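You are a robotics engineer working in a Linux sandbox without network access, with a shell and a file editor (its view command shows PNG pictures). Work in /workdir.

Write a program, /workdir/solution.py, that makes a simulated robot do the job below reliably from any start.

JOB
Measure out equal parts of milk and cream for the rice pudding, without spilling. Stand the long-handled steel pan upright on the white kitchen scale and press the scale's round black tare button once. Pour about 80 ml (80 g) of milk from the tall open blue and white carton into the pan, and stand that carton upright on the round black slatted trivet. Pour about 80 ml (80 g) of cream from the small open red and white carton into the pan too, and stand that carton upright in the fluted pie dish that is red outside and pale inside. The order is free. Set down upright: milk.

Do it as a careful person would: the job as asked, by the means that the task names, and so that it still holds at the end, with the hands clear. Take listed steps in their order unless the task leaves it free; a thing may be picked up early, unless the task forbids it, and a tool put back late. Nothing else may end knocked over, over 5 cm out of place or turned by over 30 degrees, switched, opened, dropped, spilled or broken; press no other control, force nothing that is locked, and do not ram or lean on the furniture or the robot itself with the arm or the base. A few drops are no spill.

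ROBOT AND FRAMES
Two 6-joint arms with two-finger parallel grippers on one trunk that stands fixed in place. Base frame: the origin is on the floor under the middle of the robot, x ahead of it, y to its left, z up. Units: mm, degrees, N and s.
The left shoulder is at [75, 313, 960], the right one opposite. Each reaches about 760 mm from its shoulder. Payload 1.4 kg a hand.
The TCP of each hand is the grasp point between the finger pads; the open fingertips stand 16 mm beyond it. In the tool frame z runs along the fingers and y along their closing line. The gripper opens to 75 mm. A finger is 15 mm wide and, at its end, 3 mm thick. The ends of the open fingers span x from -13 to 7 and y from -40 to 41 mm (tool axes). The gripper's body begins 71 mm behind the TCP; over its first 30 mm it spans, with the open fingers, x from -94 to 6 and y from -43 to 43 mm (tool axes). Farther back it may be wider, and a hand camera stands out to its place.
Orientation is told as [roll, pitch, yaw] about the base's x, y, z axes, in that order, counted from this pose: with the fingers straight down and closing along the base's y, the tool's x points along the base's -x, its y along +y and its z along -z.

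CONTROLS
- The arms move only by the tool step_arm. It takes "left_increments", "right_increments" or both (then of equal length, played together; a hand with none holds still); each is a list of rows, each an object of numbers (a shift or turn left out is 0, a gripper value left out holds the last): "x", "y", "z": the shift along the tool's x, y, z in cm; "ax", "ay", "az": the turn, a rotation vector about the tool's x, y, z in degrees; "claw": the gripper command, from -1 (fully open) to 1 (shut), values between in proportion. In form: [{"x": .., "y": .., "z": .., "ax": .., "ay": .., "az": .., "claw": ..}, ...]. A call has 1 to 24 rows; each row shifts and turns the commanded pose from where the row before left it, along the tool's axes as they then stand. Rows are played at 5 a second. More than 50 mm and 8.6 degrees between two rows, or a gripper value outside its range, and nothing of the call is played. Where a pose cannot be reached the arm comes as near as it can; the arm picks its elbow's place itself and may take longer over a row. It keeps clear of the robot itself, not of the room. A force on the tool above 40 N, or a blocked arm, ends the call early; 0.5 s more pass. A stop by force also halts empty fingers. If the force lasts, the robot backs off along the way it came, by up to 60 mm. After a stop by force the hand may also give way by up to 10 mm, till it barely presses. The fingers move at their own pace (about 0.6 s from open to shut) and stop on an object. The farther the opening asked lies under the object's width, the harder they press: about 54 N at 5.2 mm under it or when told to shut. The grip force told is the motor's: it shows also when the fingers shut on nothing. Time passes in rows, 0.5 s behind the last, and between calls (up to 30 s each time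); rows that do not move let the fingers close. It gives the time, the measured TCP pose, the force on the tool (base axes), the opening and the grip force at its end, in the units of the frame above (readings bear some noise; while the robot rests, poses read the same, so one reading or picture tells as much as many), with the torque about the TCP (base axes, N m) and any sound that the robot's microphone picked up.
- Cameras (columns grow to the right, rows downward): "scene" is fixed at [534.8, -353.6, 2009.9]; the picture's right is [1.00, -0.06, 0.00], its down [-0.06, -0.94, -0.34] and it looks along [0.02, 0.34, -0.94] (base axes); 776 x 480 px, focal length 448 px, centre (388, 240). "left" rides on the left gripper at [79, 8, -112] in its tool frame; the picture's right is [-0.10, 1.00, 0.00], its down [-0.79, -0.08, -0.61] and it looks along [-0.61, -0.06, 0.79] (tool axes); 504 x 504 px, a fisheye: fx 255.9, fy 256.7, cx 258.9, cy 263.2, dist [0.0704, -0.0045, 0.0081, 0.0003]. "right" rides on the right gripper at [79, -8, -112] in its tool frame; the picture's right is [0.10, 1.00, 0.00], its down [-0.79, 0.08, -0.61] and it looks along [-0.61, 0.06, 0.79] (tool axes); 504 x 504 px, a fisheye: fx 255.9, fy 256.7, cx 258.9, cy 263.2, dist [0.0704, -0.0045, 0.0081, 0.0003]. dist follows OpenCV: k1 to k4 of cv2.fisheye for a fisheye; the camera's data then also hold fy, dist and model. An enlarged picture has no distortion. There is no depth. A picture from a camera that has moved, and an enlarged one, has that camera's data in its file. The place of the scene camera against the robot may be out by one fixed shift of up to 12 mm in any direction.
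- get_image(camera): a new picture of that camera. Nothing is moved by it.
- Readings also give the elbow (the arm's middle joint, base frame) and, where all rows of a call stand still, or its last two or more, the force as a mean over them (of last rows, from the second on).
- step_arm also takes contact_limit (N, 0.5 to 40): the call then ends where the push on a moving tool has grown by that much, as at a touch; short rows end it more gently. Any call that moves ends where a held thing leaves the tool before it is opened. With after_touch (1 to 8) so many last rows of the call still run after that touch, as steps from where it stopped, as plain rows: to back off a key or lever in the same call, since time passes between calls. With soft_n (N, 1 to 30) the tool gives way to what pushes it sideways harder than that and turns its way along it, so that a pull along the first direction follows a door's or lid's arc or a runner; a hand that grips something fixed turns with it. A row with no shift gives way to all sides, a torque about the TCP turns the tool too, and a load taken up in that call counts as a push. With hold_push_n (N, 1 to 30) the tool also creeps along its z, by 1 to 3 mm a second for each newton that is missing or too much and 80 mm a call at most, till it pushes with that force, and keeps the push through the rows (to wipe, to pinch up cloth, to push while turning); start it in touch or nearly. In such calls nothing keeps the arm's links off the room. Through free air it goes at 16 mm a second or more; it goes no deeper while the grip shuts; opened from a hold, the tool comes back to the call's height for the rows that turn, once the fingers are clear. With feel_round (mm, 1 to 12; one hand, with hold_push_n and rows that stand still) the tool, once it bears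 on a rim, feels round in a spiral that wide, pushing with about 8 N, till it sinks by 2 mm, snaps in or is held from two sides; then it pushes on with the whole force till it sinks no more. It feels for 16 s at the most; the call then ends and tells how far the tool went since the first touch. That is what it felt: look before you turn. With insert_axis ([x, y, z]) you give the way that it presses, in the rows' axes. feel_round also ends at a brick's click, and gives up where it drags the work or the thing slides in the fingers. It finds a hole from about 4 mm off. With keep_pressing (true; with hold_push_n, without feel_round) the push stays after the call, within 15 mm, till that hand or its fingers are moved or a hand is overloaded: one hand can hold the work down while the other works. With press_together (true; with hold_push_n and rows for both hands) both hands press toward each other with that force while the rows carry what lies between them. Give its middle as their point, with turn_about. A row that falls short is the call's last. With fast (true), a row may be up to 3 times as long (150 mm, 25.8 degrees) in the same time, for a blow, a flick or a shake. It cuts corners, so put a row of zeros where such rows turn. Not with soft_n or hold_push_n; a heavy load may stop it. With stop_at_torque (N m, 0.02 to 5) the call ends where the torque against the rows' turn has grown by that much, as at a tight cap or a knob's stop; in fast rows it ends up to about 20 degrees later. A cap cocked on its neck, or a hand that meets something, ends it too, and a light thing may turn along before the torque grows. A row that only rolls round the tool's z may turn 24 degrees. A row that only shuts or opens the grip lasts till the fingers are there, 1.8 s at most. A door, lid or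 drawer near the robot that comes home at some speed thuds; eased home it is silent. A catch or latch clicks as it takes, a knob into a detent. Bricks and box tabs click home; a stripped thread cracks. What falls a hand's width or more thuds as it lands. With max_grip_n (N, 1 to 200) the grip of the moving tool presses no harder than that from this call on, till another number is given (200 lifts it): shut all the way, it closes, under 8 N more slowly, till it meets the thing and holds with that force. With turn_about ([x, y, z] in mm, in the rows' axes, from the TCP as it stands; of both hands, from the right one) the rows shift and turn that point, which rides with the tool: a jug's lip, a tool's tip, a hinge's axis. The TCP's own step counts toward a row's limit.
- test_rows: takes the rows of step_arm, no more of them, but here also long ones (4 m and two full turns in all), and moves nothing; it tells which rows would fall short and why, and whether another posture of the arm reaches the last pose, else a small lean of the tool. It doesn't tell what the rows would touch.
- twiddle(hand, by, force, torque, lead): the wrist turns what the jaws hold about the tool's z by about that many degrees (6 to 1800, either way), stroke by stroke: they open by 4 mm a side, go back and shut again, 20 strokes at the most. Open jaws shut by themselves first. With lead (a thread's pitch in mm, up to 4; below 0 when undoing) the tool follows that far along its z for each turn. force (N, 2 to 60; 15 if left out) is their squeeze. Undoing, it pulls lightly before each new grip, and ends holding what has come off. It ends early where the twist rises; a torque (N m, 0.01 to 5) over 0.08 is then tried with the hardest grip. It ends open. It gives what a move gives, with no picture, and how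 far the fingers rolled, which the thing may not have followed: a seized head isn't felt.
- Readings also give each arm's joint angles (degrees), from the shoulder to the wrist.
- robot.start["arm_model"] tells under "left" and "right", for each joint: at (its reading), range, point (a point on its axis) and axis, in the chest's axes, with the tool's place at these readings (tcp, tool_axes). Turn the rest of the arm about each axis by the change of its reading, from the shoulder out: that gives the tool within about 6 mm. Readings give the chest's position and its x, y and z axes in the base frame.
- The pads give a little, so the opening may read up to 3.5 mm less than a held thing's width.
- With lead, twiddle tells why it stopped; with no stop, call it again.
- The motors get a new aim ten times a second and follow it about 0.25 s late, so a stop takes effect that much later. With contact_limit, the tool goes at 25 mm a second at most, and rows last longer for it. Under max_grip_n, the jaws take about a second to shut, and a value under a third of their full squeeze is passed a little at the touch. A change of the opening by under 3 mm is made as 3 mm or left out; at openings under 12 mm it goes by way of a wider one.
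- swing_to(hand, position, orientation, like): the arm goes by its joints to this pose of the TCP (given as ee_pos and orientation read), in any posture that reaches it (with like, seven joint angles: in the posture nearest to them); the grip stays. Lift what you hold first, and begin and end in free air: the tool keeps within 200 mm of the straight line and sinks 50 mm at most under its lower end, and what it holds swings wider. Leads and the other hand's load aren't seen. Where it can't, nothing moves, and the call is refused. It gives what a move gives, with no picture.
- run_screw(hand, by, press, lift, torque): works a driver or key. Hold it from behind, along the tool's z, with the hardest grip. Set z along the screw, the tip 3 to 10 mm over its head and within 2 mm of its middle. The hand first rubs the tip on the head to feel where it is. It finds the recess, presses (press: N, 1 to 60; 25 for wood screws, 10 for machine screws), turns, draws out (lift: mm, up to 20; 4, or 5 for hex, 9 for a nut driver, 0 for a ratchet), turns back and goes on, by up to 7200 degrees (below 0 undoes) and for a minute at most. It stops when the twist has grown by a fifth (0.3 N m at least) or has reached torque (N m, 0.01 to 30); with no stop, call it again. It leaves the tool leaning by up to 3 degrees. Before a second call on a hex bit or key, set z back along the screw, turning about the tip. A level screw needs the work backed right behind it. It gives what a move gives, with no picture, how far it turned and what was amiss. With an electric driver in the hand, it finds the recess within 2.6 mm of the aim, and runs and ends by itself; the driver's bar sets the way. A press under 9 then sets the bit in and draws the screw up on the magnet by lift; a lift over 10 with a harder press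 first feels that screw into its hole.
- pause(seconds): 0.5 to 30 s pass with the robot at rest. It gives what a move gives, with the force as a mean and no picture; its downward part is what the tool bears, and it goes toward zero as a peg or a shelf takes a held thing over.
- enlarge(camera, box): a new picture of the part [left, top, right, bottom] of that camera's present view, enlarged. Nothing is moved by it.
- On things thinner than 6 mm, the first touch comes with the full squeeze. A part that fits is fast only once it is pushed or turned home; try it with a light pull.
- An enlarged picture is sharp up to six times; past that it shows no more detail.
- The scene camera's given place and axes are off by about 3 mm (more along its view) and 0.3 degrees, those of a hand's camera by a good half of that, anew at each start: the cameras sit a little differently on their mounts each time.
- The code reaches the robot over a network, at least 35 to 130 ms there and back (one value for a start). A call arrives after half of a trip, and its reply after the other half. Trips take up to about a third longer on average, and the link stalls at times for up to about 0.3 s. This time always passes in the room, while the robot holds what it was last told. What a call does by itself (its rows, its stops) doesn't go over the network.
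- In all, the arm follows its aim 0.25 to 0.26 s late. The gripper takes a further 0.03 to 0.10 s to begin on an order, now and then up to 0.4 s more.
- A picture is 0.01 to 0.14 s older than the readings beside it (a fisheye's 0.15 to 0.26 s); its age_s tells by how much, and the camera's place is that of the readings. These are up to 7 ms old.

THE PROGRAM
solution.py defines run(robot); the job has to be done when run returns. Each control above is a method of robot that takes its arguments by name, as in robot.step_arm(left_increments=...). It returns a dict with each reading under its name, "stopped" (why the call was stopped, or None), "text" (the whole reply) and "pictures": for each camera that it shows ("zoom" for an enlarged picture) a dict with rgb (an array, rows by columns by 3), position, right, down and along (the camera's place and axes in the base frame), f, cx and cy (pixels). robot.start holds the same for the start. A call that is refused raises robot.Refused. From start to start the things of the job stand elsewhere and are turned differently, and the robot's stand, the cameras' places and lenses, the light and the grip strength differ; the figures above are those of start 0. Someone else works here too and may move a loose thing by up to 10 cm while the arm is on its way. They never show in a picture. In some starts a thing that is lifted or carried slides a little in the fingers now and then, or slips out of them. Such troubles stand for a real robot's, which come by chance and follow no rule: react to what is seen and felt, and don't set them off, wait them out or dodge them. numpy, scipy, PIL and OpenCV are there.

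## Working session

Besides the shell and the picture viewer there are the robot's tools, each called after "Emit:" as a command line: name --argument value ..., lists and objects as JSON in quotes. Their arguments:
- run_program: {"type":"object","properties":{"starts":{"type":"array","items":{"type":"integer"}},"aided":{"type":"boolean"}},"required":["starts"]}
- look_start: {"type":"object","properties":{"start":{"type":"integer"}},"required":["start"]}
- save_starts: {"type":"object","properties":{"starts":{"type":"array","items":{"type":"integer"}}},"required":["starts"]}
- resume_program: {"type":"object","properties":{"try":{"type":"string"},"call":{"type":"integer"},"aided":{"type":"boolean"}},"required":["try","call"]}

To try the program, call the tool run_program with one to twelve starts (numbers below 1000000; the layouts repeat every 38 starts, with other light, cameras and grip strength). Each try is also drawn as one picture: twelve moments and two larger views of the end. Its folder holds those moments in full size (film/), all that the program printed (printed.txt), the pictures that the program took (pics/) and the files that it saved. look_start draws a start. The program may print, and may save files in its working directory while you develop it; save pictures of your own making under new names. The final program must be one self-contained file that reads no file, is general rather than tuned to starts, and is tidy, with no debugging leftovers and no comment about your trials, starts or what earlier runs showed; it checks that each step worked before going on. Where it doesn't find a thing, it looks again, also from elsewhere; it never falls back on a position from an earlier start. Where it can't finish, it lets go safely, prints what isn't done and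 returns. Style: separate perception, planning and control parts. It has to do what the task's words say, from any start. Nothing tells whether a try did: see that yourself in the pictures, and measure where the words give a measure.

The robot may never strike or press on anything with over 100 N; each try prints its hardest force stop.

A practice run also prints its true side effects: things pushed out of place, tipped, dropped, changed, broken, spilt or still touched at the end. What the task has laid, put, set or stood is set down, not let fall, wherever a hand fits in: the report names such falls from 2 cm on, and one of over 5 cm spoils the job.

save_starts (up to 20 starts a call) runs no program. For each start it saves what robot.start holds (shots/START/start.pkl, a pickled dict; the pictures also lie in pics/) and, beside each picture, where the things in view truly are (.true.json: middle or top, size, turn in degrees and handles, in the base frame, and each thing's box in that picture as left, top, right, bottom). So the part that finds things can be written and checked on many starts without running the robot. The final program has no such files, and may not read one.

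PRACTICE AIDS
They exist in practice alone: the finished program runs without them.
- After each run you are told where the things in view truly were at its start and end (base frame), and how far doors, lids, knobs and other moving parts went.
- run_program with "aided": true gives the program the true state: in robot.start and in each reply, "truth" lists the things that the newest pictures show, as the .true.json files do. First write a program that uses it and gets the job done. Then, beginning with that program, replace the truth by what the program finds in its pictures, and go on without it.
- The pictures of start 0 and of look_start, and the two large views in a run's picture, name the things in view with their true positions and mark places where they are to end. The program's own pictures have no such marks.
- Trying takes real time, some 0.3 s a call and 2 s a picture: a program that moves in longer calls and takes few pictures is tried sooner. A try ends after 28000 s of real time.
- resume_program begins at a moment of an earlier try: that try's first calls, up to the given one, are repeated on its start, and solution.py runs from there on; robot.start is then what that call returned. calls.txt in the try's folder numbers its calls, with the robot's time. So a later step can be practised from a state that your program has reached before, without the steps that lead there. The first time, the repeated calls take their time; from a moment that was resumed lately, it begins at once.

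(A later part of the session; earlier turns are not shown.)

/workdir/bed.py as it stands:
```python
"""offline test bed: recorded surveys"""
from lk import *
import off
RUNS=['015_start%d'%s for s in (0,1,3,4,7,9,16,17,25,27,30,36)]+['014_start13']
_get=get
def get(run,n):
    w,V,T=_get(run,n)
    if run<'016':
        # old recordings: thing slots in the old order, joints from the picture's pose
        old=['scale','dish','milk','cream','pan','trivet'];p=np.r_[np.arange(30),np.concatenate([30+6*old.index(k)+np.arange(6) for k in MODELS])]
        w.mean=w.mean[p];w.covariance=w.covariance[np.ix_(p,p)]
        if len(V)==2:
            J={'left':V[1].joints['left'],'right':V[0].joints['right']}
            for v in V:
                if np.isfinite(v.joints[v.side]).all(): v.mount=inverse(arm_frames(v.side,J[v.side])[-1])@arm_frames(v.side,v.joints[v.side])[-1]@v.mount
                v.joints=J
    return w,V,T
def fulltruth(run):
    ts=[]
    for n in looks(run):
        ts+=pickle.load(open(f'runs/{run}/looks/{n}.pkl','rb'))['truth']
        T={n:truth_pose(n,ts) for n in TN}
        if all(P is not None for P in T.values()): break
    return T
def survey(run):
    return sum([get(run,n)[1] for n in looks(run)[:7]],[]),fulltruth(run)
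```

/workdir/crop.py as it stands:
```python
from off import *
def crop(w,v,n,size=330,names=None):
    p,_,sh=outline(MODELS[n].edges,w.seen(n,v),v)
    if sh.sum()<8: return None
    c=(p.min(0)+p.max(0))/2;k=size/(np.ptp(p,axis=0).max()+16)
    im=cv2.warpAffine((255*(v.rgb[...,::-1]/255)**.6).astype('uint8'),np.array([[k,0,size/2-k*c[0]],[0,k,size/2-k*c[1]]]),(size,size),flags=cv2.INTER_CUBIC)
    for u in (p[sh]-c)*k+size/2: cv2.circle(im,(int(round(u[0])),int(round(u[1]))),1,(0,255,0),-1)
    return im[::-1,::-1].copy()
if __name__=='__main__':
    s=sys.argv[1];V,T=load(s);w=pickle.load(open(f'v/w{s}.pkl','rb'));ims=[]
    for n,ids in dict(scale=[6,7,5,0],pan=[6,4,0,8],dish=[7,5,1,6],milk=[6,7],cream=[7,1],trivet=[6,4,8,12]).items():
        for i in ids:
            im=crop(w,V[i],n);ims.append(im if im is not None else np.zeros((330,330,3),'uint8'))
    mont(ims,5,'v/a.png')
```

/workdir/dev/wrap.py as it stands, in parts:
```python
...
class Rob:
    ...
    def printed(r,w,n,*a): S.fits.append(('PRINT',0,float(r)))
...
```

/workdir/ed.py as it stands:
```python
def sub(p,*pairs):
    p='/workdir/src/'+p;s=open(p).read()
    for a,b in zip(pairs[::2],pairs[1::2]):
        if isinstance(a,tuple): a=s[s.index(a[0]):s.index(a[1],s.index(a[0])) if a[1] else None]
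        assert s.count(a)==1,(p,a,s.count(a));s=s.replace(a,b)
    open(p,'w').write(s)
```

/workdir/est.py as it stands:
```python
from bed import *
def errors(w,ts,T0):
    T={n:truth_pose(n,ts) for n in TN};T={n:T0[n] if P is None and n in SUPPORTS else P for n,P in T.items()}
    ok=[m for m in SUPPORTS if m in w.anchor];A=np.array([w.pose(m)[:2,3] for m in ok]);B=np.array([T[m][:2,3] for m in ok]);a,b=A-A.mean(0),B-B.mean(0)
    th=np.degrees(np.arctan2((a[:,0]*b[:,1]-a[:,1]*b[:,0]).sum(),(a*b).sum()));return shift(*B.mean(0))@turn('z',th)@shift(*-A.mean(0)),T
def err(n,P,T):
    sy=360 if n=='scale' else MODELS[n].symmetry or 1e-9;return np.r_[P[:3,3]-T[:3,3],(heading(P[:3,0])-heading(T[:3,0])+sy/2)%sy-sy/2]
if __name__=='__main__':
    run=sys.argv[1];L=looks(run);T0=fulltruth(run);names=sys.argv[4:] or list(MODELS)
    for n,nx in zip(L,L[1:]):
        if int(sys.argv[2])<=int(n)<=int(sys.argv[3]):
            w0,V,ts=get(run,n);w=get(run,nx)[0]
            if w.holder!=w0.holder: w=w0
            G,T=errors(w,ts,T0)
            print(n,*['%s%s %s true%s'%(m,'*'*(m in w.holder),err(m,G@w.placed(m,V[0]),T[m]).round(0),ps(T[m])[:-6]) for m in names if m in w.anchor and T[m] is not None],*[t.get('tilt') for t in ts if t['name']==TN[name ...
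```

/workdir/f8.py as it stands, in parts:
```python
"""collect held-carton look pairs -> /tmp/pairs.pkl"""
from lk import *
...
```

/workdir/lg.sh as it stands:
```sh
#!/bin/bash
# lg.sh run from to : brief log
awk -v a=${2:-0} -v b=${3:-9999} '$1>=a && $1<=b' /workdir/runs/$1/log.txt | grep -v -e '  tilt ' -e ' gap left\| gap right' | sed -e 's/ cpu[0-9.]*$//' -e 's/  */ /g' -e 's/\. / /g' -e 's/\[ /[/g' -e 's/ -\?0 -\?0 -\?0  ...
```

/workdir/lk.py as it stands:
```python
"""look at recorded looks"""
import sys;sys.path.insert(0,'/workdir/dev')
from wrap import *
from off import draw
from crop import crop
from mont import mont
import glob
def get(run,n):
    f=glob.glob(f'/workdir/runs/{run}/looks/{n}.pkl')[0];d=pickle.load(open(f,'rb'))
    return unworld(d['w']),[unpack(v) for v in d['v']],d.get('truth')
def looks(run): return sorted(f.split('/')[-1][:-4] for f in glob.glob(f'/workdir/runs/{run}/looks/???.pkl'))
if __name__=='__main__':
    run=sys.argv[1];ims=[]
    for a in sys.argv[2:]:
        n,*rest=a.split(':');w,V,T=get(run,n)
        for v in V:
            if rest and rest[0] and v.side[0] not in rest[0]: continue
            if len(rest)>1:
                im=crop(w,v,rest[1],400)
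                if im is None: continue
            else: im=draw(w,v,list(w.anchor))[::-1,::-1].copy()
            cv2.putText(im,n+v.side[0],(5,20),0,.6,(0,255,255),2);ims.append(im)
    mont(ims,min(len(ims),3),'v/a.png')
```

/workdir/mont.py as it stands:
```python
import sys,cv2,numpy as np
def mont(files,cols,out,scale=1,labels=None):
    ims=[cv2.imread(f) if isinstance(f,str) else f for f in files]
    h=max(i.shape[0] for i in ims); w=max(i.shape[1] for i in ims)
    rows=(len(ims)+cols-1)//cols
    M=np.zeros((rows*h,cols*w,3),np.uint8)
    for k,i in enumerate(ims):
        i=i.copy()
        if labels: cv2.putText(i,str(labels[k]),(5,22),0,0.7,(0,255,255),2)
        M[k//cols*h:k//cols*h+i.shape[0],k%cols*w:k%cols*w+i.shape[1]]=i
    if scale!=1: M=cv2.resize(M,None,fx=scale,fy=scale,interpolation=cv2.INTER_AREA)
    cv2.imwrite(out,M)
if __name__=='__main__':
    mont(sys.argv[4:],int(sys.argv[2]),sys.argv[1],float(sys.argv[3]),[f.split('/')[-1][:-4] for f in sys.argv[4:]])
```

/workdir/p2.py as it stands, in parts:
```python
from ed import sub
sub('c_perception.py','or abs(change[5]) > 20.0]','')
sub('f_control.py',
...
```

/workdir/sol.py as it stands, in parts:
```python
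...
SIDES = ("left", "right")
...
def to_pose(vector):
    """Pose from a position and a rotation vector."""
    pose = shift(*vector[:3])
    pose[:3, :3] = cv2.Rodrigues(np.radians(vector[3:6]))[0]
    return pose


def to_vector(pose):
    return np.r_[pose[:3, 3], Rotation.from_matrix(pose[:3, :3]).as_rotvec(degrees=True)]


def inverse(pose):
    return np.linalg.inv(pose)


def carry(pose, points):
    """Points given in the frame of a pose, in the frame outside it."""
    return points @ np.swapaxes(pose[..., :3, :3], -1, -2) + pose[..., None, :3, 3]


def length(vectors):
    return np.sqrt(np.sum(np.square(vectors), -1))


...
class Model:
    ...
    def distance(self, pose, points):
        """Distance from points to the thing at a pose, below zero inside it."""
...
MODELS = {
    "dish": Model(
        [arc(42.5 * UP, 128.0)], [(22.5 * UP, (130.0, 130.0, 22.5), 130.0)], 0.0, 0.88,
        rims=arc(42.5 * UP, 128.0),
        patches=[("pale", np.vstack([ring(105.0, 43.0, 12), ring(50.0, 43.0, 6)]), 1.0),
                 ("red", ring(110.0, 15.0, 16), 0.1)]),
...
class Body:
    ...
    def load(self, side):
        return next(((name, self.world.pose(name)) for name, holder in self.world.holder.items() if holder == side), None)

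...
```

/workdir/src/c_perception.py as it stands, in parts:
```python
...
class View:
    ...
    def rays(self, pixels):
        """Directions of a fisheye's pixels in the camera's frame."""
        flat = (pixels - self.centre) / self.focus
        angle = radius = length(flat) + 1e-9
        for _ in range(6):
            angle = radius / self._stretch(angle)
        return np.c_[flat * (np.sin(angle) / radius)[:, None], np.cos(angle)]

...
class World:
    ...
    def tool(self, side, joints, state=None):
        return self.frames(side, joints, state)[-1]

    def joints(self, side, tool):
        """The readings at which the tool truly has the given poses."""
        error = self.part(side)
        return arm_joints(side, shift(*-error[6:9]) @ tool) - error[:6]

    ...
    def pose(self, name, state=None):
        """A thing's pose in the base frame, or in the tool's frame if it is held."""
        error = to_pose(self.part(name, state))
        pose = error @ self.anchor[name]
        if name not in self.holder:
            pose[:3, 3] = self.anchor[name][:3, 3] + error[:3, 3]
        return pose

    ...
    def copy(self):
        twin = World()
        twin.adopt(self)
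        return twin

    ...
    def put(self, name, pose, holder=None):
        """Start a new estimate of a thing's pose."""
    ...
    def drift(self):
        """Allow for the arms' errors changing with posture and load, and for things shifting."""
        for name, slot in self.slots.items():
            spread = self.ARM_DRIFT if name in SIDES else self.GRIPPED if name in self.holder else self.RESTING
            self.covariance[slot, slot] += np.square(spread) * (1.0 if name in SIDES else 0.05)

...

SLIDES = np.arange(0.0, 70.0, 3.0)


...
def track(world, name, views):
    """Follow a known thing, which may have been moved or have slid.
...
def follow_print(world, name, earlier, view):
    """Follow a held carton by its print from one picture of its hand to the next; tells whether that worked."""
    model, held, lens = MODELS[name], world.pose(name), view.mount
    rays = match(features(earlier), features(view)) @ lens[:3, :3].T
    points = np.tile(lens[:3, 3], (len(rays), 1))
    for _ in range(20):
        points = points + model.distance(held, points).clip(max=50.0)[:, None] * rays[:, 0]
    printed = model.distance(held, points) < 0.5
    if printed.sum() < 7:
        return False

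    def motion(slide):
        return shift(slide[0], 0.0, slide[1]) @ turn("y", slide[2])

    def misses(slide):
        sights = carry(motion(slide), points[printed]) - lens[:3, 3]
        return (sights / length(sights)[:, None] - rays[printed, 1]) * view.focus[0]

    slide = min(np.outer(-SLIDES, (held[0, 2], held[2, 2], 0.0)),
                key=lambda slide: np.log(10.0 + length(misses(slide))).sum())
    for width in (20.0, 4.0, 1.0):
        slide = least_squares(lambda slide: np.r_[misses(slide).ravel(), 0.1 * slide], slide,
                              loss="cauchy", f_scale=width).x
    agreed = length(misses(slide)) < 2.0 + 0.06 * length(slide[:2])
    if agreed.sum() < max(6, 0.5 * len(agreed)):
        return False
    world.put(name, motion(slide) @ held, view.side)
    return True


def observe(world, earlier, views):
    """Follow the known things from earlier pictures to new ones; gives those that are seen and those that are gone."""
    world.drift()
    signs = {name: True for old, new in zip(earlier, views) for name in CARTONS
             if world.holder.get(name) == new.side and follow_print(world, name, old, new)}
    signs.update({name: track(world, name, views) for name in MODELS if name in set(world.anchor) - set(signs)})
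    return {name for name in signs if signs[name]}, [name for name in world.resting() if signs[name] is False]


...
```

View /workdir/v/a.png

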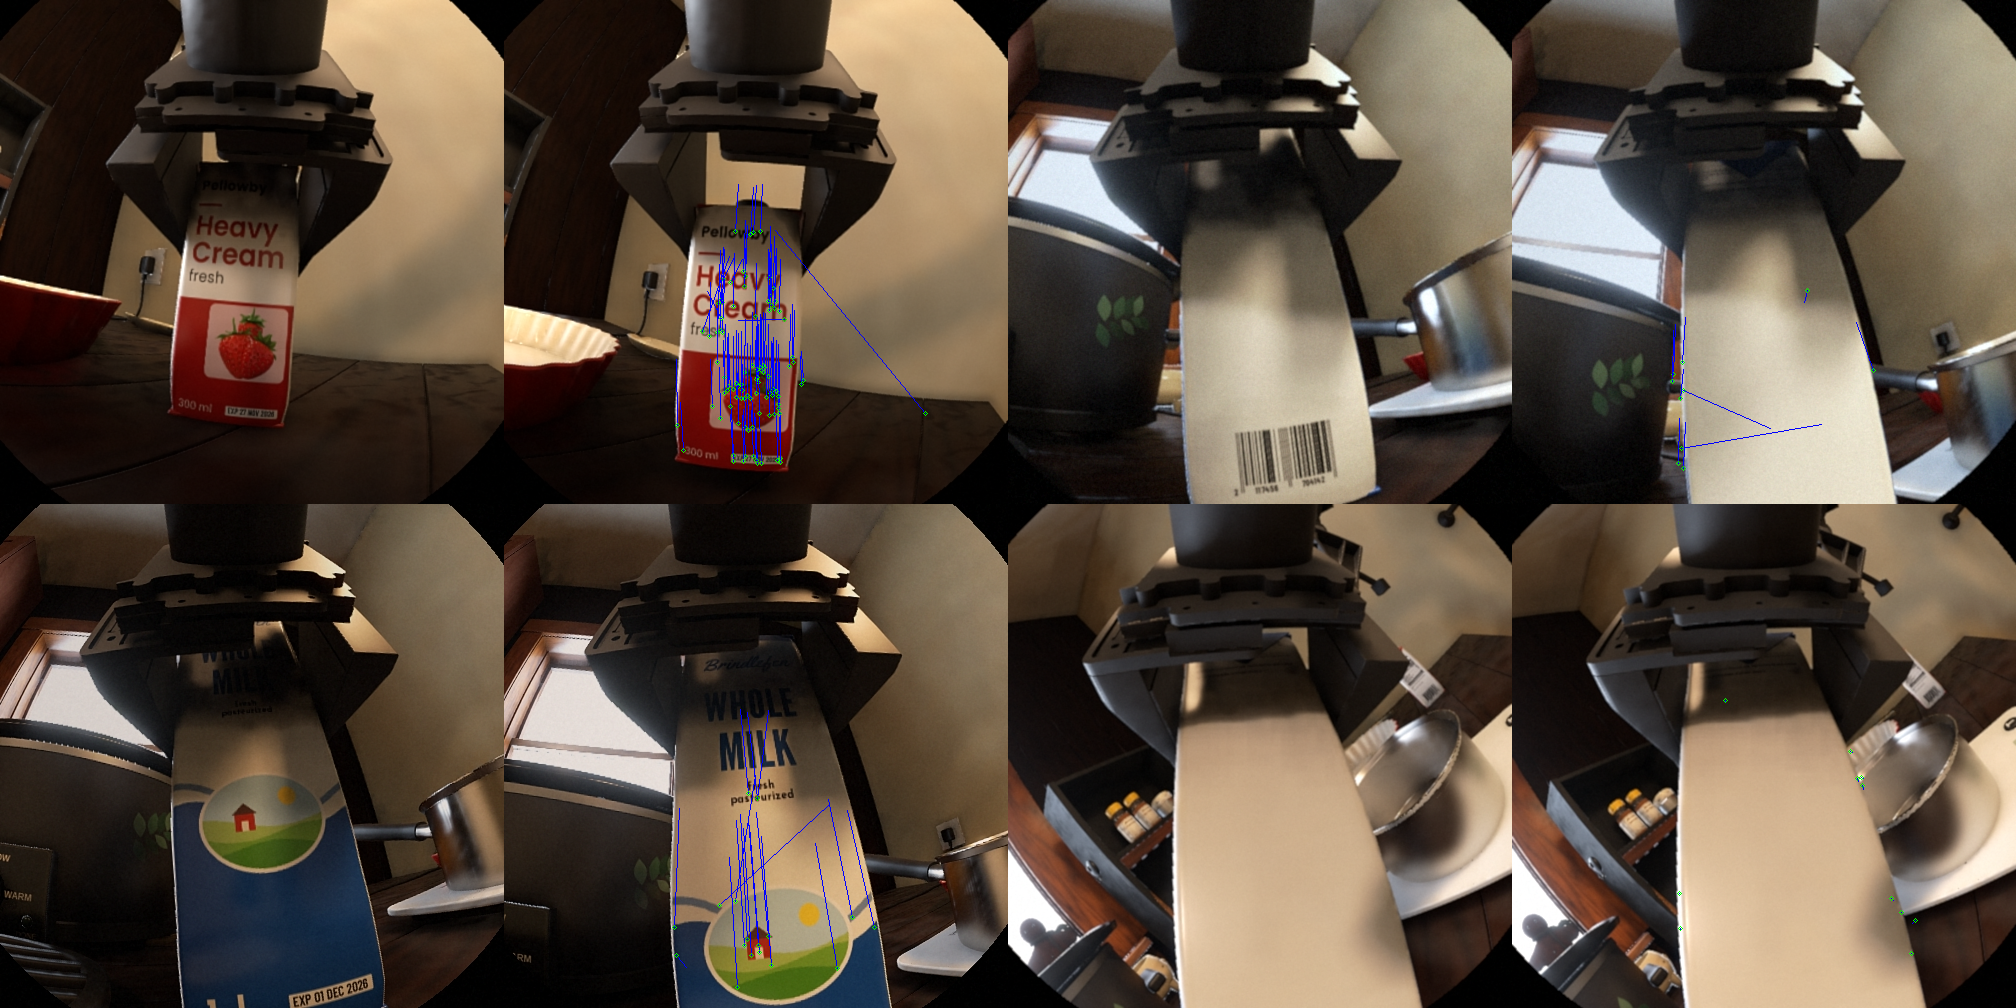

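```bash
cd /workdir && python - <<'E'
from ed import sub
sub('c_perception.py',("    printed = model.distance(held, points) < 0.5\n","def observe("),'''    printed = (model.distance(held, points) < 0.5) & (abs(points[:, 1] - held[1, 3]) < 0.42 * model.width)
    if printed.sum() < 7:
        return False

    def misses(slide):
        sights = carry(to_pose(slide), points[printed]) - lens[:3, 3]
        return (sights / length(sights)[:, None] - rays[printed, 1]) * view.focus[0]

    def cost(slide, width):
        """The misses, of which none counts for more than width, and how unlikely the slide is."""
        miss = misses(slide)
        return np.r_[(miss / np.hypot(1.0, length(miss) / width)[:, None]).ravel(), slide / SLIDE_SPREAD]

    slide = min(np.outer(-SLIDES, (held[0, 2], 0.0, held[2, 2], 0.0, 0.0, 0.0)), key=lambda slide: length(cost(slide, 12.0)))
    for width in (12.0, 5.0, 2.0):
        slide = least_squares(cost, slide, args=(width,)).x
    agreed = length(misses(slide)) < 2.0 + 0.04 * length(slide[:3])
    if agreed.sum() < max(6, 0.5 * len(agreed)):
        return False
    world.put(name, to_pose(slide) @ held, view.side)
    return True


''',"SLIDES = np.arange(0.0, 70.0, 3.0)\n","SLIDES, SLIDE_SPREAD = np.arange(0.0, 70.0, 3.0), np.array([20.0, 1.0, 10.0, 1.0, 2.0, 1.0])\n")
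E
./build.sh; cat > f9.py <<'E'
from est import *
from multiprocessing import Pool
cv2.setNumThreads(1)
A=pickle.load(open('/tmp/pairs.pkl','rb'))
def centre(run,w,V,ts,name,h,T0):
    G,T=errors(w,ts,T0);t=[t for t in ts if t['name']==TN[name]]
    if not t: return np.full(3,np.nan)
    return carry(inverse(G@w.tool(h,V[0].joints[h])),np.array([t[0]['centre']],float))[0]
def one(a):
    R,a,b,name=a[:4];w0,V0,t0=get(R,a);w,V,t1=get(R,b);h=w.holder[name];k=SIDES.index(h);T0=fulltruth(R)
    p=w.pose(name);w1=w.copy();ok=follow_print(w1,name,V0[k],V[k])
    if not ok: w1.drift();tr=track(w1,name,V)
    c=np.array([[0,0,MODELS[name].lip[2]/2]]);d=(carry(w1.pose(name),c)-carry(p,c))[0]
    return R,a,b,name,ok or str(tr),d,to_vector(w1.pose(name)@inverse(p))[3:],centre(R,w,V,t1,name,h,T0)-centre(R,w,V0,t0,name,h,T0)
if __name__=='__main__':
    O=Pool(2).map(one,A,8);n=0
    for o in O:
        if o[4] is not True or length(o[5])>1.5 or length(o[6])>1.5 or length(o[7])>6: print(*o)
        else: n+=1
    print(n,'quiet; 99%',np.percentile([np.r_[abs(o[5]),abs(o[6])] for o in O if o[4] is True and length(o[5])<=1.5],99,0))
E
time python f9.py
```

```text
015_start25 196 299 milk True [2.1 0.1 1. ] [ 0.5 -3.5  0.1] [ 0.5  1.3 -2.4]
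015_start25 360 365 cream True [ 0.   0.1 -0. ] [-0.1 -0.  -0. ] [-1.6 -3.3  5.2]
015_start25 365 371 cream True [4.4 0.3 2.4] [ 0.1 -2.7  0.9] [ 3.6 -0.3  1. ]
015_start25 446 450 cream True [ 0.  -0.1 -0.1] [ 0.1 -0.1  0.1] [ 2.7 -0.7 -5.6]
015_start25 499 503 cream True [ 0.1 -0.  -0.1] [-0. -0. -0.] [ 1.3 -1.2 -7.8]
015_start3 183 290 milk True [4.9 0.  1.6] [ 0.2 -0.5 -0.3] [ 2.5 -0.4  0.3]
015_start3 298 304 milk True [ 6.1 -0.2  0.9] [ 0.5 -0.  -0. ] [6.3 0.1 1.5]
015_start3 355 360 cream True [2.3 0.8 3.4] [ 0.4  1.1 -0.5] [ 1.9 -6.3  3.8]
019_start0 196 201 milk True [ 0.4  1.4 -2.7] [-1.1  1.2 -1.2] [ 1.2 -2.2  0.3]
019_start0 201 205 milk True [ 2.8  0.4 -3.2] [ 2.9  0.  -1.7] [0. 0. 0.]
019_start0 205 210 milk True [ 9.6 -1.1 -0.3] [ 1.5  0.6 -0.6] [2.6 1.  0.2]
019_start0 210 216 milk True [ 3.5 -3.5  6.1] [ 0.  -0.1  0.1] [ 2.1 -1.8  1.3]
019_start0 216 222 milk True [-0.2  0.7 -1. ] [-0.1  1.4  0.8] [-2.7 -0.4  0.3]
019_start0 222 227 milk True [ 2.6  0.4 -0.3] [-1.   0.3  0.3] [-3.4  0.9 -2.2]
019_start0 227 233 milk True [-0.9  0.8  0.3] [-0.3 -0.2 -0.1] [ 3.7 -0.2  1.5]
019_start0 233 336 milk True [-0.2 -0.8  0.2] [-0.4  0.   0. ] [-1.3  2.1 -2.1]
019_start0 336 340 milk True [-0.6  0.7 -0.4] [0.3 0.3 0.3] [-4.  -0.6  1.4]
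019_start0 340 346 milk True [-0.6 -0.2  0.3] [ 0.  -0.2 -0. ] [ 0.9  2.1 -1.8]
019_start0 428 499 cream True [ 3.1 -0.3  1.5] [-0.3 -0.3 -0.4] [3.7 0.9 3. ]
019_start16 175 183 milk True [40.6  0.3  1.2] [ 0.1 -0.1  0.8] [43.4 -0.1  2.2]
019_start16 191 197 milk True [ 4.3  0.1 -0.2] [-0.2 -0.1  0. ] [ 3.8  1.5 -2. ]
019_start16 203 306 milk True [ 0.9 -0.1  2.3] [ 0.1 -4.7 -0. ] [-3.8 -2.7  4.6]
019_start16 306 310 milk True [0.  0.  0.1] [-0.   0.1 -0. ] [ -0.4 -31.4  22.7]
019_start16 359 363 milk True [-0.  0.  0.] [-0.  0. -0.] [-1.4 11.4 -0.5]
019_start16 369 378 milk True [ 0.  -0.1 -1.4] [-0.1  5.  -0.3] [ 3.7 -2.2 -3. ]
019_start16 384 393 milk True [-0.1 -0.1 -1.3] [-0.1  3.9 -0.1] [ 2.6 -0.7 -3.7]
019_start16 399 408 milk True [-0.3 -0.1 -1.6] [-0.2  4.8 -0.1] [ 3.2 -0.4 -4.7]
019_start30 370 377 cream True [-0.  0.  0.] [-0.1 -0.1  0. ] [ 7.4  0.6 -7.9]
019_start30 377 398 cream True [ 0.  -0.1 -0. ] [0.1 0.1 0. ] [-7.3  3.2  9.1]
019_start30 403 410 cream True [-0.  0.  0.] [-0. -0.  0.] [ 11.3   2.3 -11.4]
019_start30 416 423 cream True [-0. -0. -0.] [ 0.  -0.1  0. ] [-14.5  -4.7  11.5]
019_start30 423 427 cream True [-0.  -0.1  0. ] [0.1 0.  0. ] [2.4 5.1 6.2]
019_start30 527 531 cream True [0. 0. 0.] [-0.   0.1 -0. ] [  0.9  -3.7 -20.3]
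019_start30 580 585 cream True [0. 0. 0.] [-0.1  0.  -0. ] [-3.  -5.1 25. ]
019_start30 589 597 cream True [-0.  -0.1 -0. ] [ 0.1 -0.1 -0. ] [ 16.1  -8.8 -14.3]
019_start30 597 668 cream True [ 0.  -0.1 -0. ] [ 0.1  0.2 -0.1] [-12.7   6.8  12.8]
019_start30 672 676 cream True [-0.  0. -0.] [-0. -0. -0.] [  0.6   5.3 -10.9]
019_start30 676 680 cream True [-0.  -0.1 -0. ] [ 0.1 -0.   0. ] [ 1.5  0.3 -8.4]
019_start30 680 685 cream True [-0.  0.  0.] [-0. -0. -0.] [ 3.6 -8.3 -9. ]
019_start40 185 290 milk True [2.8 0.6 0.6] [ 0.7 -2.4  0.6] [ 1.5 -0.5 -1.5]
019_start40 351 356 cream True [6.1 0.  2.6] [ 0.5 -0.  -0.9] [ 5.  -2.6  5.3]
019_start40 360 366 cream True [ 3.4 -0.   1.4] [ 0.2 -0.2  0. ] [1.3 0.8 3.4]
019_start44 453 457 cream True [6.6 0.1 2.5] [0.1 0.7 0.5] [6.  0.1 1.5]
019_start48 378 447 cream True [2.1 0.2 2.7] [ 0.8 -3.9  0.2] [ 0.5 -1.6  2.1]
019_start50 184 289 milk True [-0.  0.  0.] [ 0.  -0.1 -0.1] [-4.6  3.2 -2.3]
019_start50 379 384 cream True [5.4 0.3 2.5] [ 0.6  0.5 -0.5] [ 5.8 -1.2  2.1]
019_start50 394 464 cream True [2.6 0.1 1.3] [-0.  -0.2 -0.1] [ 1.   0.5 -0.7]
019_start53 447 451 cream True [ 6.5 -0.   2.5] [0.  0.2 0. ] [8.8 1.6 0.7]
023_start19 186 285 milk True [-0.   0.1 -0.5] [-0.1 -0.5 -0.1] [-7.   0.6 -2.1]
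023_start20 299 305 milk True [ 0.3 -0.1  1.9] [ 0.2  0.8 -0. ] [0.8 0.1 0.1]
023_start20 471 538 cream True [1.9 0.  6.8] [ 0.2 -0.6 -0. ] [-0.6 -1.2  4.5]
023_start22 186 293 milk True [3.6 0.1 2.2] [ 0.2 -3.6 -0.1] [ 4.3  1.1 -0.3]
023_start22 346 354 cream True [20.7 -1.1 10.4] [-0.5  0.7 -1.3] [21.4 -1.  10.4]
023_start23 166 174 milk True [-0.5 -0.1 -1.7] [-0.1 -0.9  0.1] [ 1.3 -0.5 -0.5]
023_start26 174 182 milk True [59.9 -1.6  6.3] [-1.3  1.6 -0.5] [52.4 -0.8  2.4]
023_start26 432 501 cream True [ 3.4 -0.3  1.2] [-0.1  0.3 -0.8] [ 2.  -1.6 -0.5]
023_start31 185 191 milk True [6.7 0.  1.8] [ 0.2 -1.2 -0.4] [9.3 0.8 1.7]
521 quiet; 99% [0.2 0.2 0.9 0.4 0.7 0.2]
real	1m38.966s
user	3m9.024s
sys	0m1.069s
```

```bash
cd /workdir && W=190 ./lg.sh 023_start19 340 385 | grep -v 'tilt .* rate\|weigh'; python est.py 023_start19 340 385 trivet milk | cut -c1-130; W=190 ./lg.sh 023_start67 365 395 | grep -v 'tilt .* rate\|weigh';  python est.py 023_start67 365 395 trivet milk | cut -c1-130
```

```text
343 385.8 trim right off [0 0.9 -0.3] bias [-0.2 -0.1 -0 0.3 -0 -0.2] F2.1
346 386.9 look PRI 0:100 dis 115:108 mil 81:99 sca 105:105 pan 77:107 tri 49:104 Dr[-0.2 -1.1 -1.1] held[509 -298 947|57 l0.4] F2.1 gap53.8 true tilt 1
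346 386.9 POUR cream [324 60 66.] 123.0
346 386.9 route left (286 257 1182|-10 51 -0) (467 180 1177|-47 30 0)
350 392.4 look PRI 0:100 dis 114:108 mil 30:82 sca 135:107 pan 116:108 tri 7:58 held[509 -298 947|57 l0.5] F2.1 gap53.8 true tilt 1
351 392.4 route right (507 -304 1022|57 22 0) (435 -18 1032|27 22 0) (457 60 1038|24 22 0)
359 405.3 !!! Lost trivet
359 405.3 look PRI 0:100 dis 97:109 mil 55:92 sca 181:99 pan 122:113 tri 24:57/111/105/115 PRI 0:100 dis 97:109 mil 55:83 sca 184:98 pan 122:113 tri 24:65/104/112 Dtri[1.3 24 0.1 -0 -0.1 -0 
359 405.3 FIND trivet
362 407.5 look PRI 0:100 dis 98:109 mil 55:90 sca 184:97 pan 122:111 tri 25:107 Dtri[0.7 2.3 0] held[472 -159 954|42 l0.4] F2.1 gap53.8 true tilt 1
362 407.5 route left (467 178 1176|-47 30 0) (497 358 1107|0 54 0)
370 417.5 !!! Lost trivet
370 417.5 look PRI 0:100 dis 74:106 mil 152:99 sca 114:92 pan 86:97 tri 89:41/42/103 PRI 0:100 dis 74:110 mil 155:97 sca 117:91 pan 85:91 tri 89:38/46/90 Dtri[-7.4 -29.7 0.1 0 0 -0.1] held[4
370 417.5 FIND trivet
373 420.1 look PRI 0:100 dis 74:109 mil 157:103 sca 117:90 pan 86:95 tri 90:100 held[472 -158 954|42 l0.4] F2.1 gap53.8 true tilt 1
373 420.1 route left (497 358 1107|-0 54 -0) (492 305 1107|12 54 0)
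377 424.2 look PRI 0:100 dis 70:103 mil 125:99 sca 116:88 pan 78:95 tri 89:102 held[472 -159 954|42 l0.3] F2.1 gap53.8 true tilt 1
377 424.2 route left (492 305 1107|12 54 0) (491 409 1107|13 54 0)
381 428.1 look PRI 0:100 dis 61:108 mil 141:108 sca 99:85 pan 29:96 tri 90:100 held[472 -159 954|42 l0.4] F2.1 gap53.8 true tilt 1
381 428.1 found tri 180:111/112/111
381 428.1 POUR cream [324 60 66.] 123.0
381 428.1 route left (492 409 1107|13 54 -0) (466 178 1177|-47 30 0)
385 434.1 look PRI 0:100 dis 89:106 mil 144:104 sca 172:96 pan 110:96 tri 90:101 held[471 -159 953|42 l0.4] F2.1 gap53.8 true tilt 1
346 trivet [ 2.  0. -0. -0.] true[615 330 900|-90 milk [-6. -1.  0.  0.] true[620 347 918|-32 0
350 trivet [ 2. -0. -0.  0.] true[615 330 900|-90 milk [-6. -1.  0.  1.] true[620 347 918|-32 0
355 trivet [ 2. -0. -0.  0.] true[615 330 900|-90 milk [-6. -1.  0.  1.] true[620 347 918|-32 0
359 trivet [ 1. 17.  0.  0.] true[615 330 900|-90 milk [ -9. -10.   0.   1.] true[620 347 918|-32 0
362 trivet [ 1. 18.  0. -0.] true[615 330 900|-90 milk [ -9. -12.   0.   1.] true[620 347 918|-32 0
366 trivet [ 1. 18.  0. -0.] true[615 330 900|-90 milk [ -9. -12.   0.   1.] true[620 347 918|-32 0
370 trivet [ 1. -1.  0.  0.] true[615 330 900|-90 milk [-2. -1.  0. -0.] true[620 347 918|-32 0
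373 trivet [ 1. -1.  0. -0.] true[615 330 900|-90 milk [-2. -1. -0. -0.] true[620 347 918|-32 0
377 trivet [1. 0. 0. 0.] true[615 330 900|-90 milk [-2. -2. -0. -0.] true[620 347 918|-32 0
381 trivet [ 1. -0.  1.  0.] true[615 330 900|-90 milk [-2. -1. -0. -0.] true[620 347 918|-32 0
385 trivet [ 1. -0.  1. -0.] true[615 330 900|-90 milk [-2. -1. -0. -0.] true[620 347 918|-32 0
368 399.8 look PRI 0:100 dis 77:109 mil 21:117 sca 155:100 pan 141:111 tri 9:61 held[426 -167 954|76 l0.6] F1.2 gap53.7 true tilt 0
376 410.1 !!! Lost trivet
376 410.1 look PRI 0:100 dis 15:94 mil 88:100 sca 116:94 pan 113:120 tri 43:69/113/106 PRI 0:100 dis 14:97 mil 89:104 sca 114:95 pan 115:128 tri 43:69/103/99/104 Dmil[1.7 1 -0.1 -0 0 -3.1] D
376 410.1 FIND trivet
379 412.5 look PRI 0:100 dis 14:97 mil 87:103 sca 111:95 pan 113:125 tri 38:95 held[473 20 957|114 l1.1] F1.2 gap53.7 true tilt 1
379 412.5 route left (299 66 1220|-36 30 0) (352 150 1203|-26 43 0) (523 302 1107|0 54 0)
387 421.7 !!! Lost trivet
387 421.7 look PRI 0:100 dis 6:77 mil 153:93 sca 115:93 pan 140:119 tri 86:62/66/96/48 PRI 0:100 dis 7:62 mil 154:92 sca 117:93 pan 140:112 tri 86:60/69/88 Dtri[-13.6 -18.7 0 0 -0 -0.4] held
387 421.7 FIND trivet
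390 424.3 look PRI 0:100 dis 7:55 mil 154:98 sca 115:94 pan 139:110 tri 88:94 held[474 20 957|114 l0.8] F1.2 gap53.7 true tilt 1
390 424.3 route left (352 150 1204|-26 43 -0) (509 284 1107|0 54 0)
394 429.3 look PRI 0:100 dis 11:95 mil 139:95 sca 75:98 pan 169:109 tri 104:70/102/100/42 Dtri[-2.7 -2.4 0.1] held[474 19 956|114 l0.8] F1.2 gap53.7 true tilt 1
394 429.3 route left (508 285 1107|-0 54 -0) (545 341 1049|-36 42 -0)
368 trivet [1. 1. 0. 0.] true[615 280 900|-90 milk [-5.  2.  0.  6.] true[621 289 918|154 0
372 trivet [1. 1. 0. 0.] true[615 280 900|-90 milk [-5.  2.  0.  6.] true[621 289 918|154 0
376 trivet [ 3. 15.  0. -0.] true[615 280 900|-90 milk [-14.  -5.   0.   4.] true[621 289 918|154 0
379 trivet [ 3. 15.  0.  0.] true[615 280 900|-90 milk [-14.  -4.   0.   3.] true[621 289 918|154 0
383 trivet [ 3. 15.  0.  0.] true[615 280 900|-90 milk [-14.  -4.   0.   3.] true[621 289 918|154 0
387 trivet [ 1.  3.  0. -0.] true[615 280 900|-90 milk [-1.  2.  0.  2.] true[621 289 918|154 0
390 trivet [ 1.  3.  0. -0.] true[615 280 900|-90 milk [1. 2. 0. 2.] true[621 289 918|154 0
394 trivet [0. 2. 0. 0.] true[615 280 900|-90 milk [ 3.  1. -0.  2.] true[621 289 918|154 0
```

```bash
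cd /workdir && W=190 ./lg.sh 023_start20 292 445 | grep -v 'tilt .* rate\|weigh'; python est.py 023_start20 292 445 trivet milk | cut -c1-130
```

```text
292 327.5 trim left off [-1.1 -1.3 -0.9] bias [0.2 -0.4 0.6 -0 0.2 0.1] F1.5
295 328.6 look PRI 0:100 dis 68:96 cre 50:114 sca 96:104 pan 127:108 tri 25:100 Dmil[0 0.6 1.3 -1.5 0 0 ] held[564 27 953|81 l1.3] F1.5 gap66.5 true tilt 3
295 328.6 LEAVE milk trivet [613 239 919|59 l0.4]
295 328.6 route left (571 28 1065|-9 9 -0) (620 235 1060|-31 11 -0)
299 335.3 look PRI 0:100 dis 75:96 cre 50:114 sca 118:108 pan 150:108 tri 35:126 held[613 237 953|59 l0.4] F1.5 gap66.5 true tilt 4
302 339.7 trim left off [1.4 -1 5 ] bias [0.2 -0.2 0.2 -0 0.2 0.4] F1.7
305 340.8 look PRI 0:100 dis 76:96 cre 49:113 sca 119:106 pan 146:112 tri 45:122 held[613 238 942|59 l0.1] F1.7 gap66.5 true tilt 4
308 346.6 bear left off [1.9 -0.9 6.7] F-0.3
318 359.7 !!! Lost milk
318 359.7 look dis 77:97 mil 140:51/94/93 cre 67:109 sca 132:101 pan 156:103 tri 77:78/75/80 dis 77:98 mil 140:54/93/95 cre 67:108 sca 132:102 pan 156:100 tri 77:78/77/76 Dmil[3.8 11 0.1 0 0
318 359.7 FIND milk
321 362.8 look dis 77:96 mil 143:97 cre 67:108 sca 132:101 pan 156:98 tri 77:75/77/96 Dtri[-0.4 -4.7 -0 -0.1 -0.3 0 ]
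321 362.8 route left (550 279 1047|-32 8 1) (525 278 1076|-21 19 1) (494 249 1125|0 54 0)
325 367.9 look dis 68:95 mil 170:86 cre 49:111 sca 125:103 pan 160:95 tri 75:113 
329 375.0 look dis 84:96 mil 157:95 cre 49:111 sca 129:108 pan 166:100 tri 98:116 
329 375.0 route left (495 248 1125|-0 54 -1) (544 321 1067|-48 42 0)
333 381.3 look dis 68:96 mil 137:105 cre 82:104 sca 149:101 pan 150:108 tri 96:83 
333 381.3 found mil 202:56/38/31/100/100
333 381.3 TAKE cream
333 381.3 grip 9.7 right (-4 0 78|0 22 0)
333 381.3 PARK left
333 381.3 route left (545 321 1067|-48 42 0) (296 263 1177|-10 53 1)
337 390.6 look dis 93:100 mil 135:101 cre 83:109 sca 156:102 pan 152:96 tri 87:107 
341 395.1 look dis 94:100 mil 130:98 cre 83:105 sca 156:103 pan 149:97 tri 75:106 
341 395.1 route right (397 -249 1204|11 40 -0) (404 -326 1015|24 22 0)
345 402.4 look dis 88:109 mil 123:94 cre 90:87 sca 129:102 pan 95:103 tri 70:108 Ddis[-2.5 -1.7 0] Dcre[-2.2 -0.7 0.1 0 0 -0.6] Dsca[-1.4 -1.5 -0.1 0.1 -0 -0 ] Dtri[1.2 -2 0.1]
348 407.5 trim right off [0.6 -0.1 5.8] bias [0.1 -0.3 -0.2 0 0.1 -0.1] F0.0
351 408.6 look dis 90:109 mil 127:97 cre 90:79/82/82 sca 132:101 pan 100:84 tri 71:98 
354 413.3 trim right off [0.6 -1 3 ] bias [0.2 -0.2 -0.2 0 0.4 0.1] F0.0
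357 414.5 look dis 89:109 mil 127:100 cre 90:81 sca 133:101 pan 104:87 tri 71:90 
364 423.9 bear right off [2.5 0.6 2 ] F1.8
368 429.3 trim right off [-1.4 1.1 -2.2] bias [0.2 -0.1 0.2 -0 0.2 0.1] F1.6
371 430.4 look PRI 0:100 dis 94:110 mil 133:99 sca 136:96 pan 88:101 tri 70:109 Ddis[2.1 0.8 0.1 -0 0 -0.2] held[486 -290 940|21 l1.8] F1.6 gap54.0 true tilt 2
371 430.4 POUR cream [312 60 66.] 123.0
371 430.4 route left (295 263 1177|-10 53 1) (361 83 1220|-60 30 0)
375 436.1 look PRI 0:100 dis 106:108 mil 61:90 sca 159:105 pan 123:113 tri 27:100 Dl[0.7 0.6 -1.2] held[485 -290 940|21 l1.8] F1.6 gap54.0 true tilt 2
376 436.1 route right (487 -292 1023|21 22 0) (446 -80 1042|9 21 0) (484 -11 1043|12 21 0)
384 449.9 !!! Lost trivet
384 449.9 look PRI 0:100 dis 78:111 mil 83:101 sca 137:90 pan 120:100 tri 41:29/126/128/120 PRI 0:100 dis 79:111 mil 83:102 sca 136:91 pan 120:107 tri 41:57/119/126/118 Ddis[-2.3 -0.6 -0.1] 
384 449.9 FIND trivet
387 452.7 look PRI 0:100 dis 80:113 mil 77:101 sca 136:93 pan 120:108 tri 37:121 held[445 -81 958|9 l0.5] F1.6 gap54.0 true tilt 0
387 452.7 route left (362 83 1219|-60 30 0) (521 280 1108|-12 54 0)
391 457.1 look PRI 0:100 dis 78:109 mil 171:105 sca 140:94 pan 122:102 tri 80:67/67/74/47 Dmil[1.8 1.7 0 0 -0 -0.7] held[445 -80 959|10 l0.6] F1.6 gap54.0 true tilt 0
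399 467.8 !!! Lost trivet
399 467.8 look PRI 0:100 dis 73:114 mil 170:106 sca 122:97 pan 117:106 tri 101:58/60/85 PRI 0:100 dis 74:114 mil 171:108 sca 122:96 pan 117:104 tri 101:59/60/82/59 Dtri[-20.7 -24.5 0 0 -0.1 
399 467.8 FIND trivet
402 470.6 look PRI 0:100 dis 74:114 mil 169:109 sca 122:97 pan 117:106 tri 109:78/81/79 held[445 -80 959|10 l0.4] F1.6 gap54.0 true tilt 0
402 470.6 route left (521 280 1108|-12 54 -0) (499 208 1108|12 54 0)
406 476.2 look PRI 0:100 dis 58:111 mil 147:105 sca 115:101 pan 101:104 tri 107:98 held[445 -80 959|10 l0.4] F1.6 gap54.0 true tilt 0
406 476.2 route left (499 209 1108|12 54 -0) (499 256 1108|-12 54 0)
410 481.3 look PRI 0:100 dis 79:111 mil 138:112 sca 140:99 pan 130:105 tri 109:86 held[445 -80 959|10 l0.5] F1.6 gap54.0 true tilt 0
410 481.3 found tri 216:89/83/37/96/96
410 481.3 POUR cream [312 60 66.] 123.0
410 481.3 route left (498 256 1107|-12 54 0) (510 177 1170|-44 42 0) (557 109 1142|-71 20 0)
414 488.7 look PRI 0:100 dis 87:113 mil 146:99 sca 149:98 pan 129:105 tri 68:90 Dtri[-2.6 -0.9 0] Dl[1 0.7 -2 ] held[446 -81 958|10 l0.6] F1.6 gap54.0 true tilt 0
422 499.0 !!! Lost trivet
422 499.0 look PRI 0:100 dis 84:108 mil 70:92 sca 171:99 pan 152:110 tri 42:78/109/111 PRI 0:100 dis 84:110 mil 70:92 sca 171:98 pan 152:104 tri 42:73/111/111 Dtri[14.5 15.4 0] Dl[-1.5 -1.8 
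422 499.0 FIND trivet
425 501.5 look PRI 0:100 dis 85:109 mil 70:90 sca 169:101 pan 152:106 tri 40:113 held[446 -79 958|10 l1.0] F1.6 gap54.0 true tilt 0
425 501.5 route left (555 106 1143|-71 20 -0) (510 172 1159|-50 24 -0) (496 228 1130|-26 37 -0) (511 272 1108|-12 54 0)
429 506.5 look PRI 0:100 dis 82:112 mil 100:100 sca 153:100 pan 135:107 tri 40:115 held[446 -79 958|10 l1.0] F1.6 gap54.0 true tilt 0
437 516.6 !!! Lost trivet
437 516.6 look PRI 0:100 dis 82:110 mil 156:108 sca 142:101 pan 128:100 tri 92:62/64/103 PRI 0:100 dis 82:110 mil 156:113 sca 145:103 pan 129:105 tri 91:65/66/95 Dtri[-14.5 -16.9 -0 0 -0 0.1
437 516.6 FIND trivet
440 519.4 look PRI 0:100 dis 82:109 mil 157:113 sca 145:103 pan 132:103 tri 90:97 held[447 -79 959|10 l1.1] F1.6 gap54.0 true tilt 0
440 519.4 route left (496 228 1130|-26 37 0) (496 207 1108|12 54 0)
444 525.0 look PRI 0:100 dis 57:112 mil 156:99 sca 114:101 pan 105:112 tri 104:95 Dtri[2.4 0.6 0] held[447 -79 959|10 l1.3] F1.6 gap54.0 true tilt 0
444 525.0 route left (496 207 1109|12 54 -0) (504 278 1108|-24 54 0)
295 trivet [ 1.  3.  1. -0.] true[615 230 900|-90 milk* [-9. -4.  7. -0.] true[577 25 946|-9 0
299 trivet [1. 3. 1. 0.] true[615 230 900|-90 milk* [-10.   1.   8.   0.] true[627 229 945|-31 0
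305 trivet [1. 3. 1. 0.] true[615 230 900|-90 milk* [-8.  1.  8. -0.] true[627 231 935|-31 0
314 trivet [ 1.  4.  0. -0.] true[615 230 900|-90 milk [  6. -13.   0. -26.] true[615 246 918|-6 0
318 trivet [1. 3. 0. 0.] true[615 230 900|-90 milk [-3. -3.  1.  0.] true[615 246 918|-6 0
321 trivet [ 1.  1.  0. -0.] true[615 230 900|-90 milk [-2. -2.  1.  1.] true[615 246 918|-6 0
325 trivet [ 1.  1.  0. -0.] true[615 230 900|-90 milk [-2. -1.  1.  1.] true[615 246 918|-6 0
329 trivet [ 1.  1.  0. -0.] true[615 230 900|-90 milk [-3. -0.  1.  1.] true[615 246 918|-6 0
333 trivet [1. 0. 1. 0.] true[615 230 900|-90 milk [-2.  0.  1.  2.] true[615 246 918|-6 0
337 trivet [ 1. -0.  1.  0.] true[615 230 900|-90 milk [-3.  1.  1.  2.] true[615 246 918|-6 0
341 trivet [1. 1. 1. 0.] true[615 230 900|-90 milk [-3.  1.  1.  2.] true[615 246 918|-6 0
345 trivet [ 1.  0.  1. -0.] true[615 230 900|-90 milk [-5.  1.  0.  2.] true[615 246 918|-6 0
351 trivet [ 1.  0.  1. -0.] true[615 230 900|-90 milk [-6.  2.  0.  3.] true[615 246 918|-6 0
357 trivet [ 1.  0.  1. -0.] true[615 230 900|-90 milk [-6.  2.  0.  3.] true[615 246 918|-6 0
363 trivet [1. 0. 1. 0.] true[615 230 900|-90 milk [-6.  2.  0.  3.] true[615 246 918|-6 0
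371 trivet [ 1.  0.  1. -0.] true[615 230 900|-90 milk [-5.  2.  0.  3.] true[615 246 918|-6 0
375 trivet [1. 1. 1. 0.] true[615 230 900|-90 milk [-4.  1.  0.  3.] true[615 246 918|-6 0
380 trivet [1. 1. 1. 0.] true[615 230 900|-90 milk [-4.  1.  0.  3.] true[615 246 918|-6 0
384 trivet [ 3. 17.  1. -0.] true[615 230 900|-90 milk [-19.  -8.   0.   5.] true[615 246 918|-6 0
387 trivet [ 2. 16.  1. -0.] true[615 230 900|-90 milk [-19.  -8.   0.   5.] true[615 246 918|-6 0
391 trivet [ 2. 16.  1. -0.] true[615 230 900|-90 milk [-19.  -8.   0.   4.] true[615 246 918|-6 0
395 trivet [ 2. 16.  1. -0.] true[615 230 900|-90 milk [-19.  -8.   0.   4.] true[615 246 918|-6 0
399 trivet [ 0. -1.  1.  0.] true[615 230 900|-90 milk [-2.  0.  0.  1.] true[615 246 918|-6 0
402 trivet [ 1. -1.  1. -0.] true[615 230 900|-90 milk [-2.  0.  0.  1.] true[615 246 918|-6 0
406 trivet [1. 0. 1. 0.] true[615 230 900|-90 milk [-2. -1.  0.  1.] true[615 246 918|-6 0
410 trivet [1. 0. 1. 0.] true[615 230 900|-90 milk [-1.  0. -0.  0.] true[615 246 918|-6 0
414 trivet [ 0. -0.  1.  0.] true[615 230 900|-90 milk [2. 0. 0. 1.] true[615 246 918|-6 0
418 trivet [ 0. -0.  1.  0.] true[615 230 900|-90 milk [2. 0. 0. 1.] true[615 246 918|-6 0
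422 trivet [ 2. 10.  1. -0.] true[615 230 900|-90 milk [-13.  -6.   0.   2.] true[615 246 918|-6 0
425 trivet [ 2. 10.  1.  0.] true[615 230 900|-90 milk [-13.  -7.   0.   2.] true[615 246 918|-6 0
429 trivet [ 2. 10.  1. -0.] true[615 230 900|-90 milk [-13.  -7.   0.   2.] true[615 246 918|-6 0
433 trivet [ 2. 10.  1. -0.] true[615 230 900|-90 milk [-13.  -7.   0.   2.] true[615 246 918|-6 0
437 trivet [ 0. -1.  1.  0.] true[615 230 900|-90 milk [-0. -2.  0.  0.] true[615 246 918|-6 0
440 trivet [ 0. -1.  1. -0.] true[615 230 900|-90 milk [-0. -2.  0. -0.] true[615 246 918|-6 0
444 trivet [ 1. -0.  1. -0.] true[615 230 900|-90 milk [-2. -2.  0.  0.] true[615 246 918|-6 0
```

```bash
cd /workdir && cat moves.py; python moves.py $(ls runs | grep '^015\|^019\|^023\|018_start11\|018_start27') 2>&1 | cut -c1-200; python lk.py 023_start20 305:l 314:l 305:r:milk 314:r:milk
```

```text
from lk import *
for run in sys.argv[1:]:
    last={};o=[];prev={}
    for n in looks(run):
        d=pickle.load(open(f'runs/{run}/looks/{n}.pkl','rb'))
        for m in MODELS:
            P=truth_pose(m,d['truth'])
            if P is None: continue
            if m in d['w']['holder']: last.pop(m,None);continue
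            if m in last and (length(P[:3,3]-last[m][:3,3])>3 or abs(wrap(heading(P[:3,0])-heading(last[m][:3,0])))>3): o.append(f'{n} {m} {ps(last[m])}->{ps(P)}'.replace(' l0.0',''))
            last[m]=P
    print(run,*o,sep='\n   ')
015_start0
   084 milk [633 146 900|-35]->[750 62 899|135]
   114 milk [750 62 899|135]->[750 62 899|152]
015_start1
015_start16
015_start17
015_start25
015_start27
015_start3
015_start30
015_start36
015_start4
015_start7
015_start9
018_start11
018_start27
019_start0
019_start16
   310 trivet [615 380 900|-90]->[602 479 900|-86]
019_start30
   423 pan [681 -13 918|8]->[687 -8 918|10]
019_start40
019_start43
   055 trivet [615 330 900|-90]->[620 332 900|-88]
019_start44
019_start46
019_start48
019_start50
019_start52
   183 milk [587 117 900|153]->[576 103 900|123]
019_start53
019_start7
023_start18
023_start19
023_start20
023_start21
023_start22
023_start23
023_start24
023_start26
023_start28
023_start31
023_start32
023_start67
```

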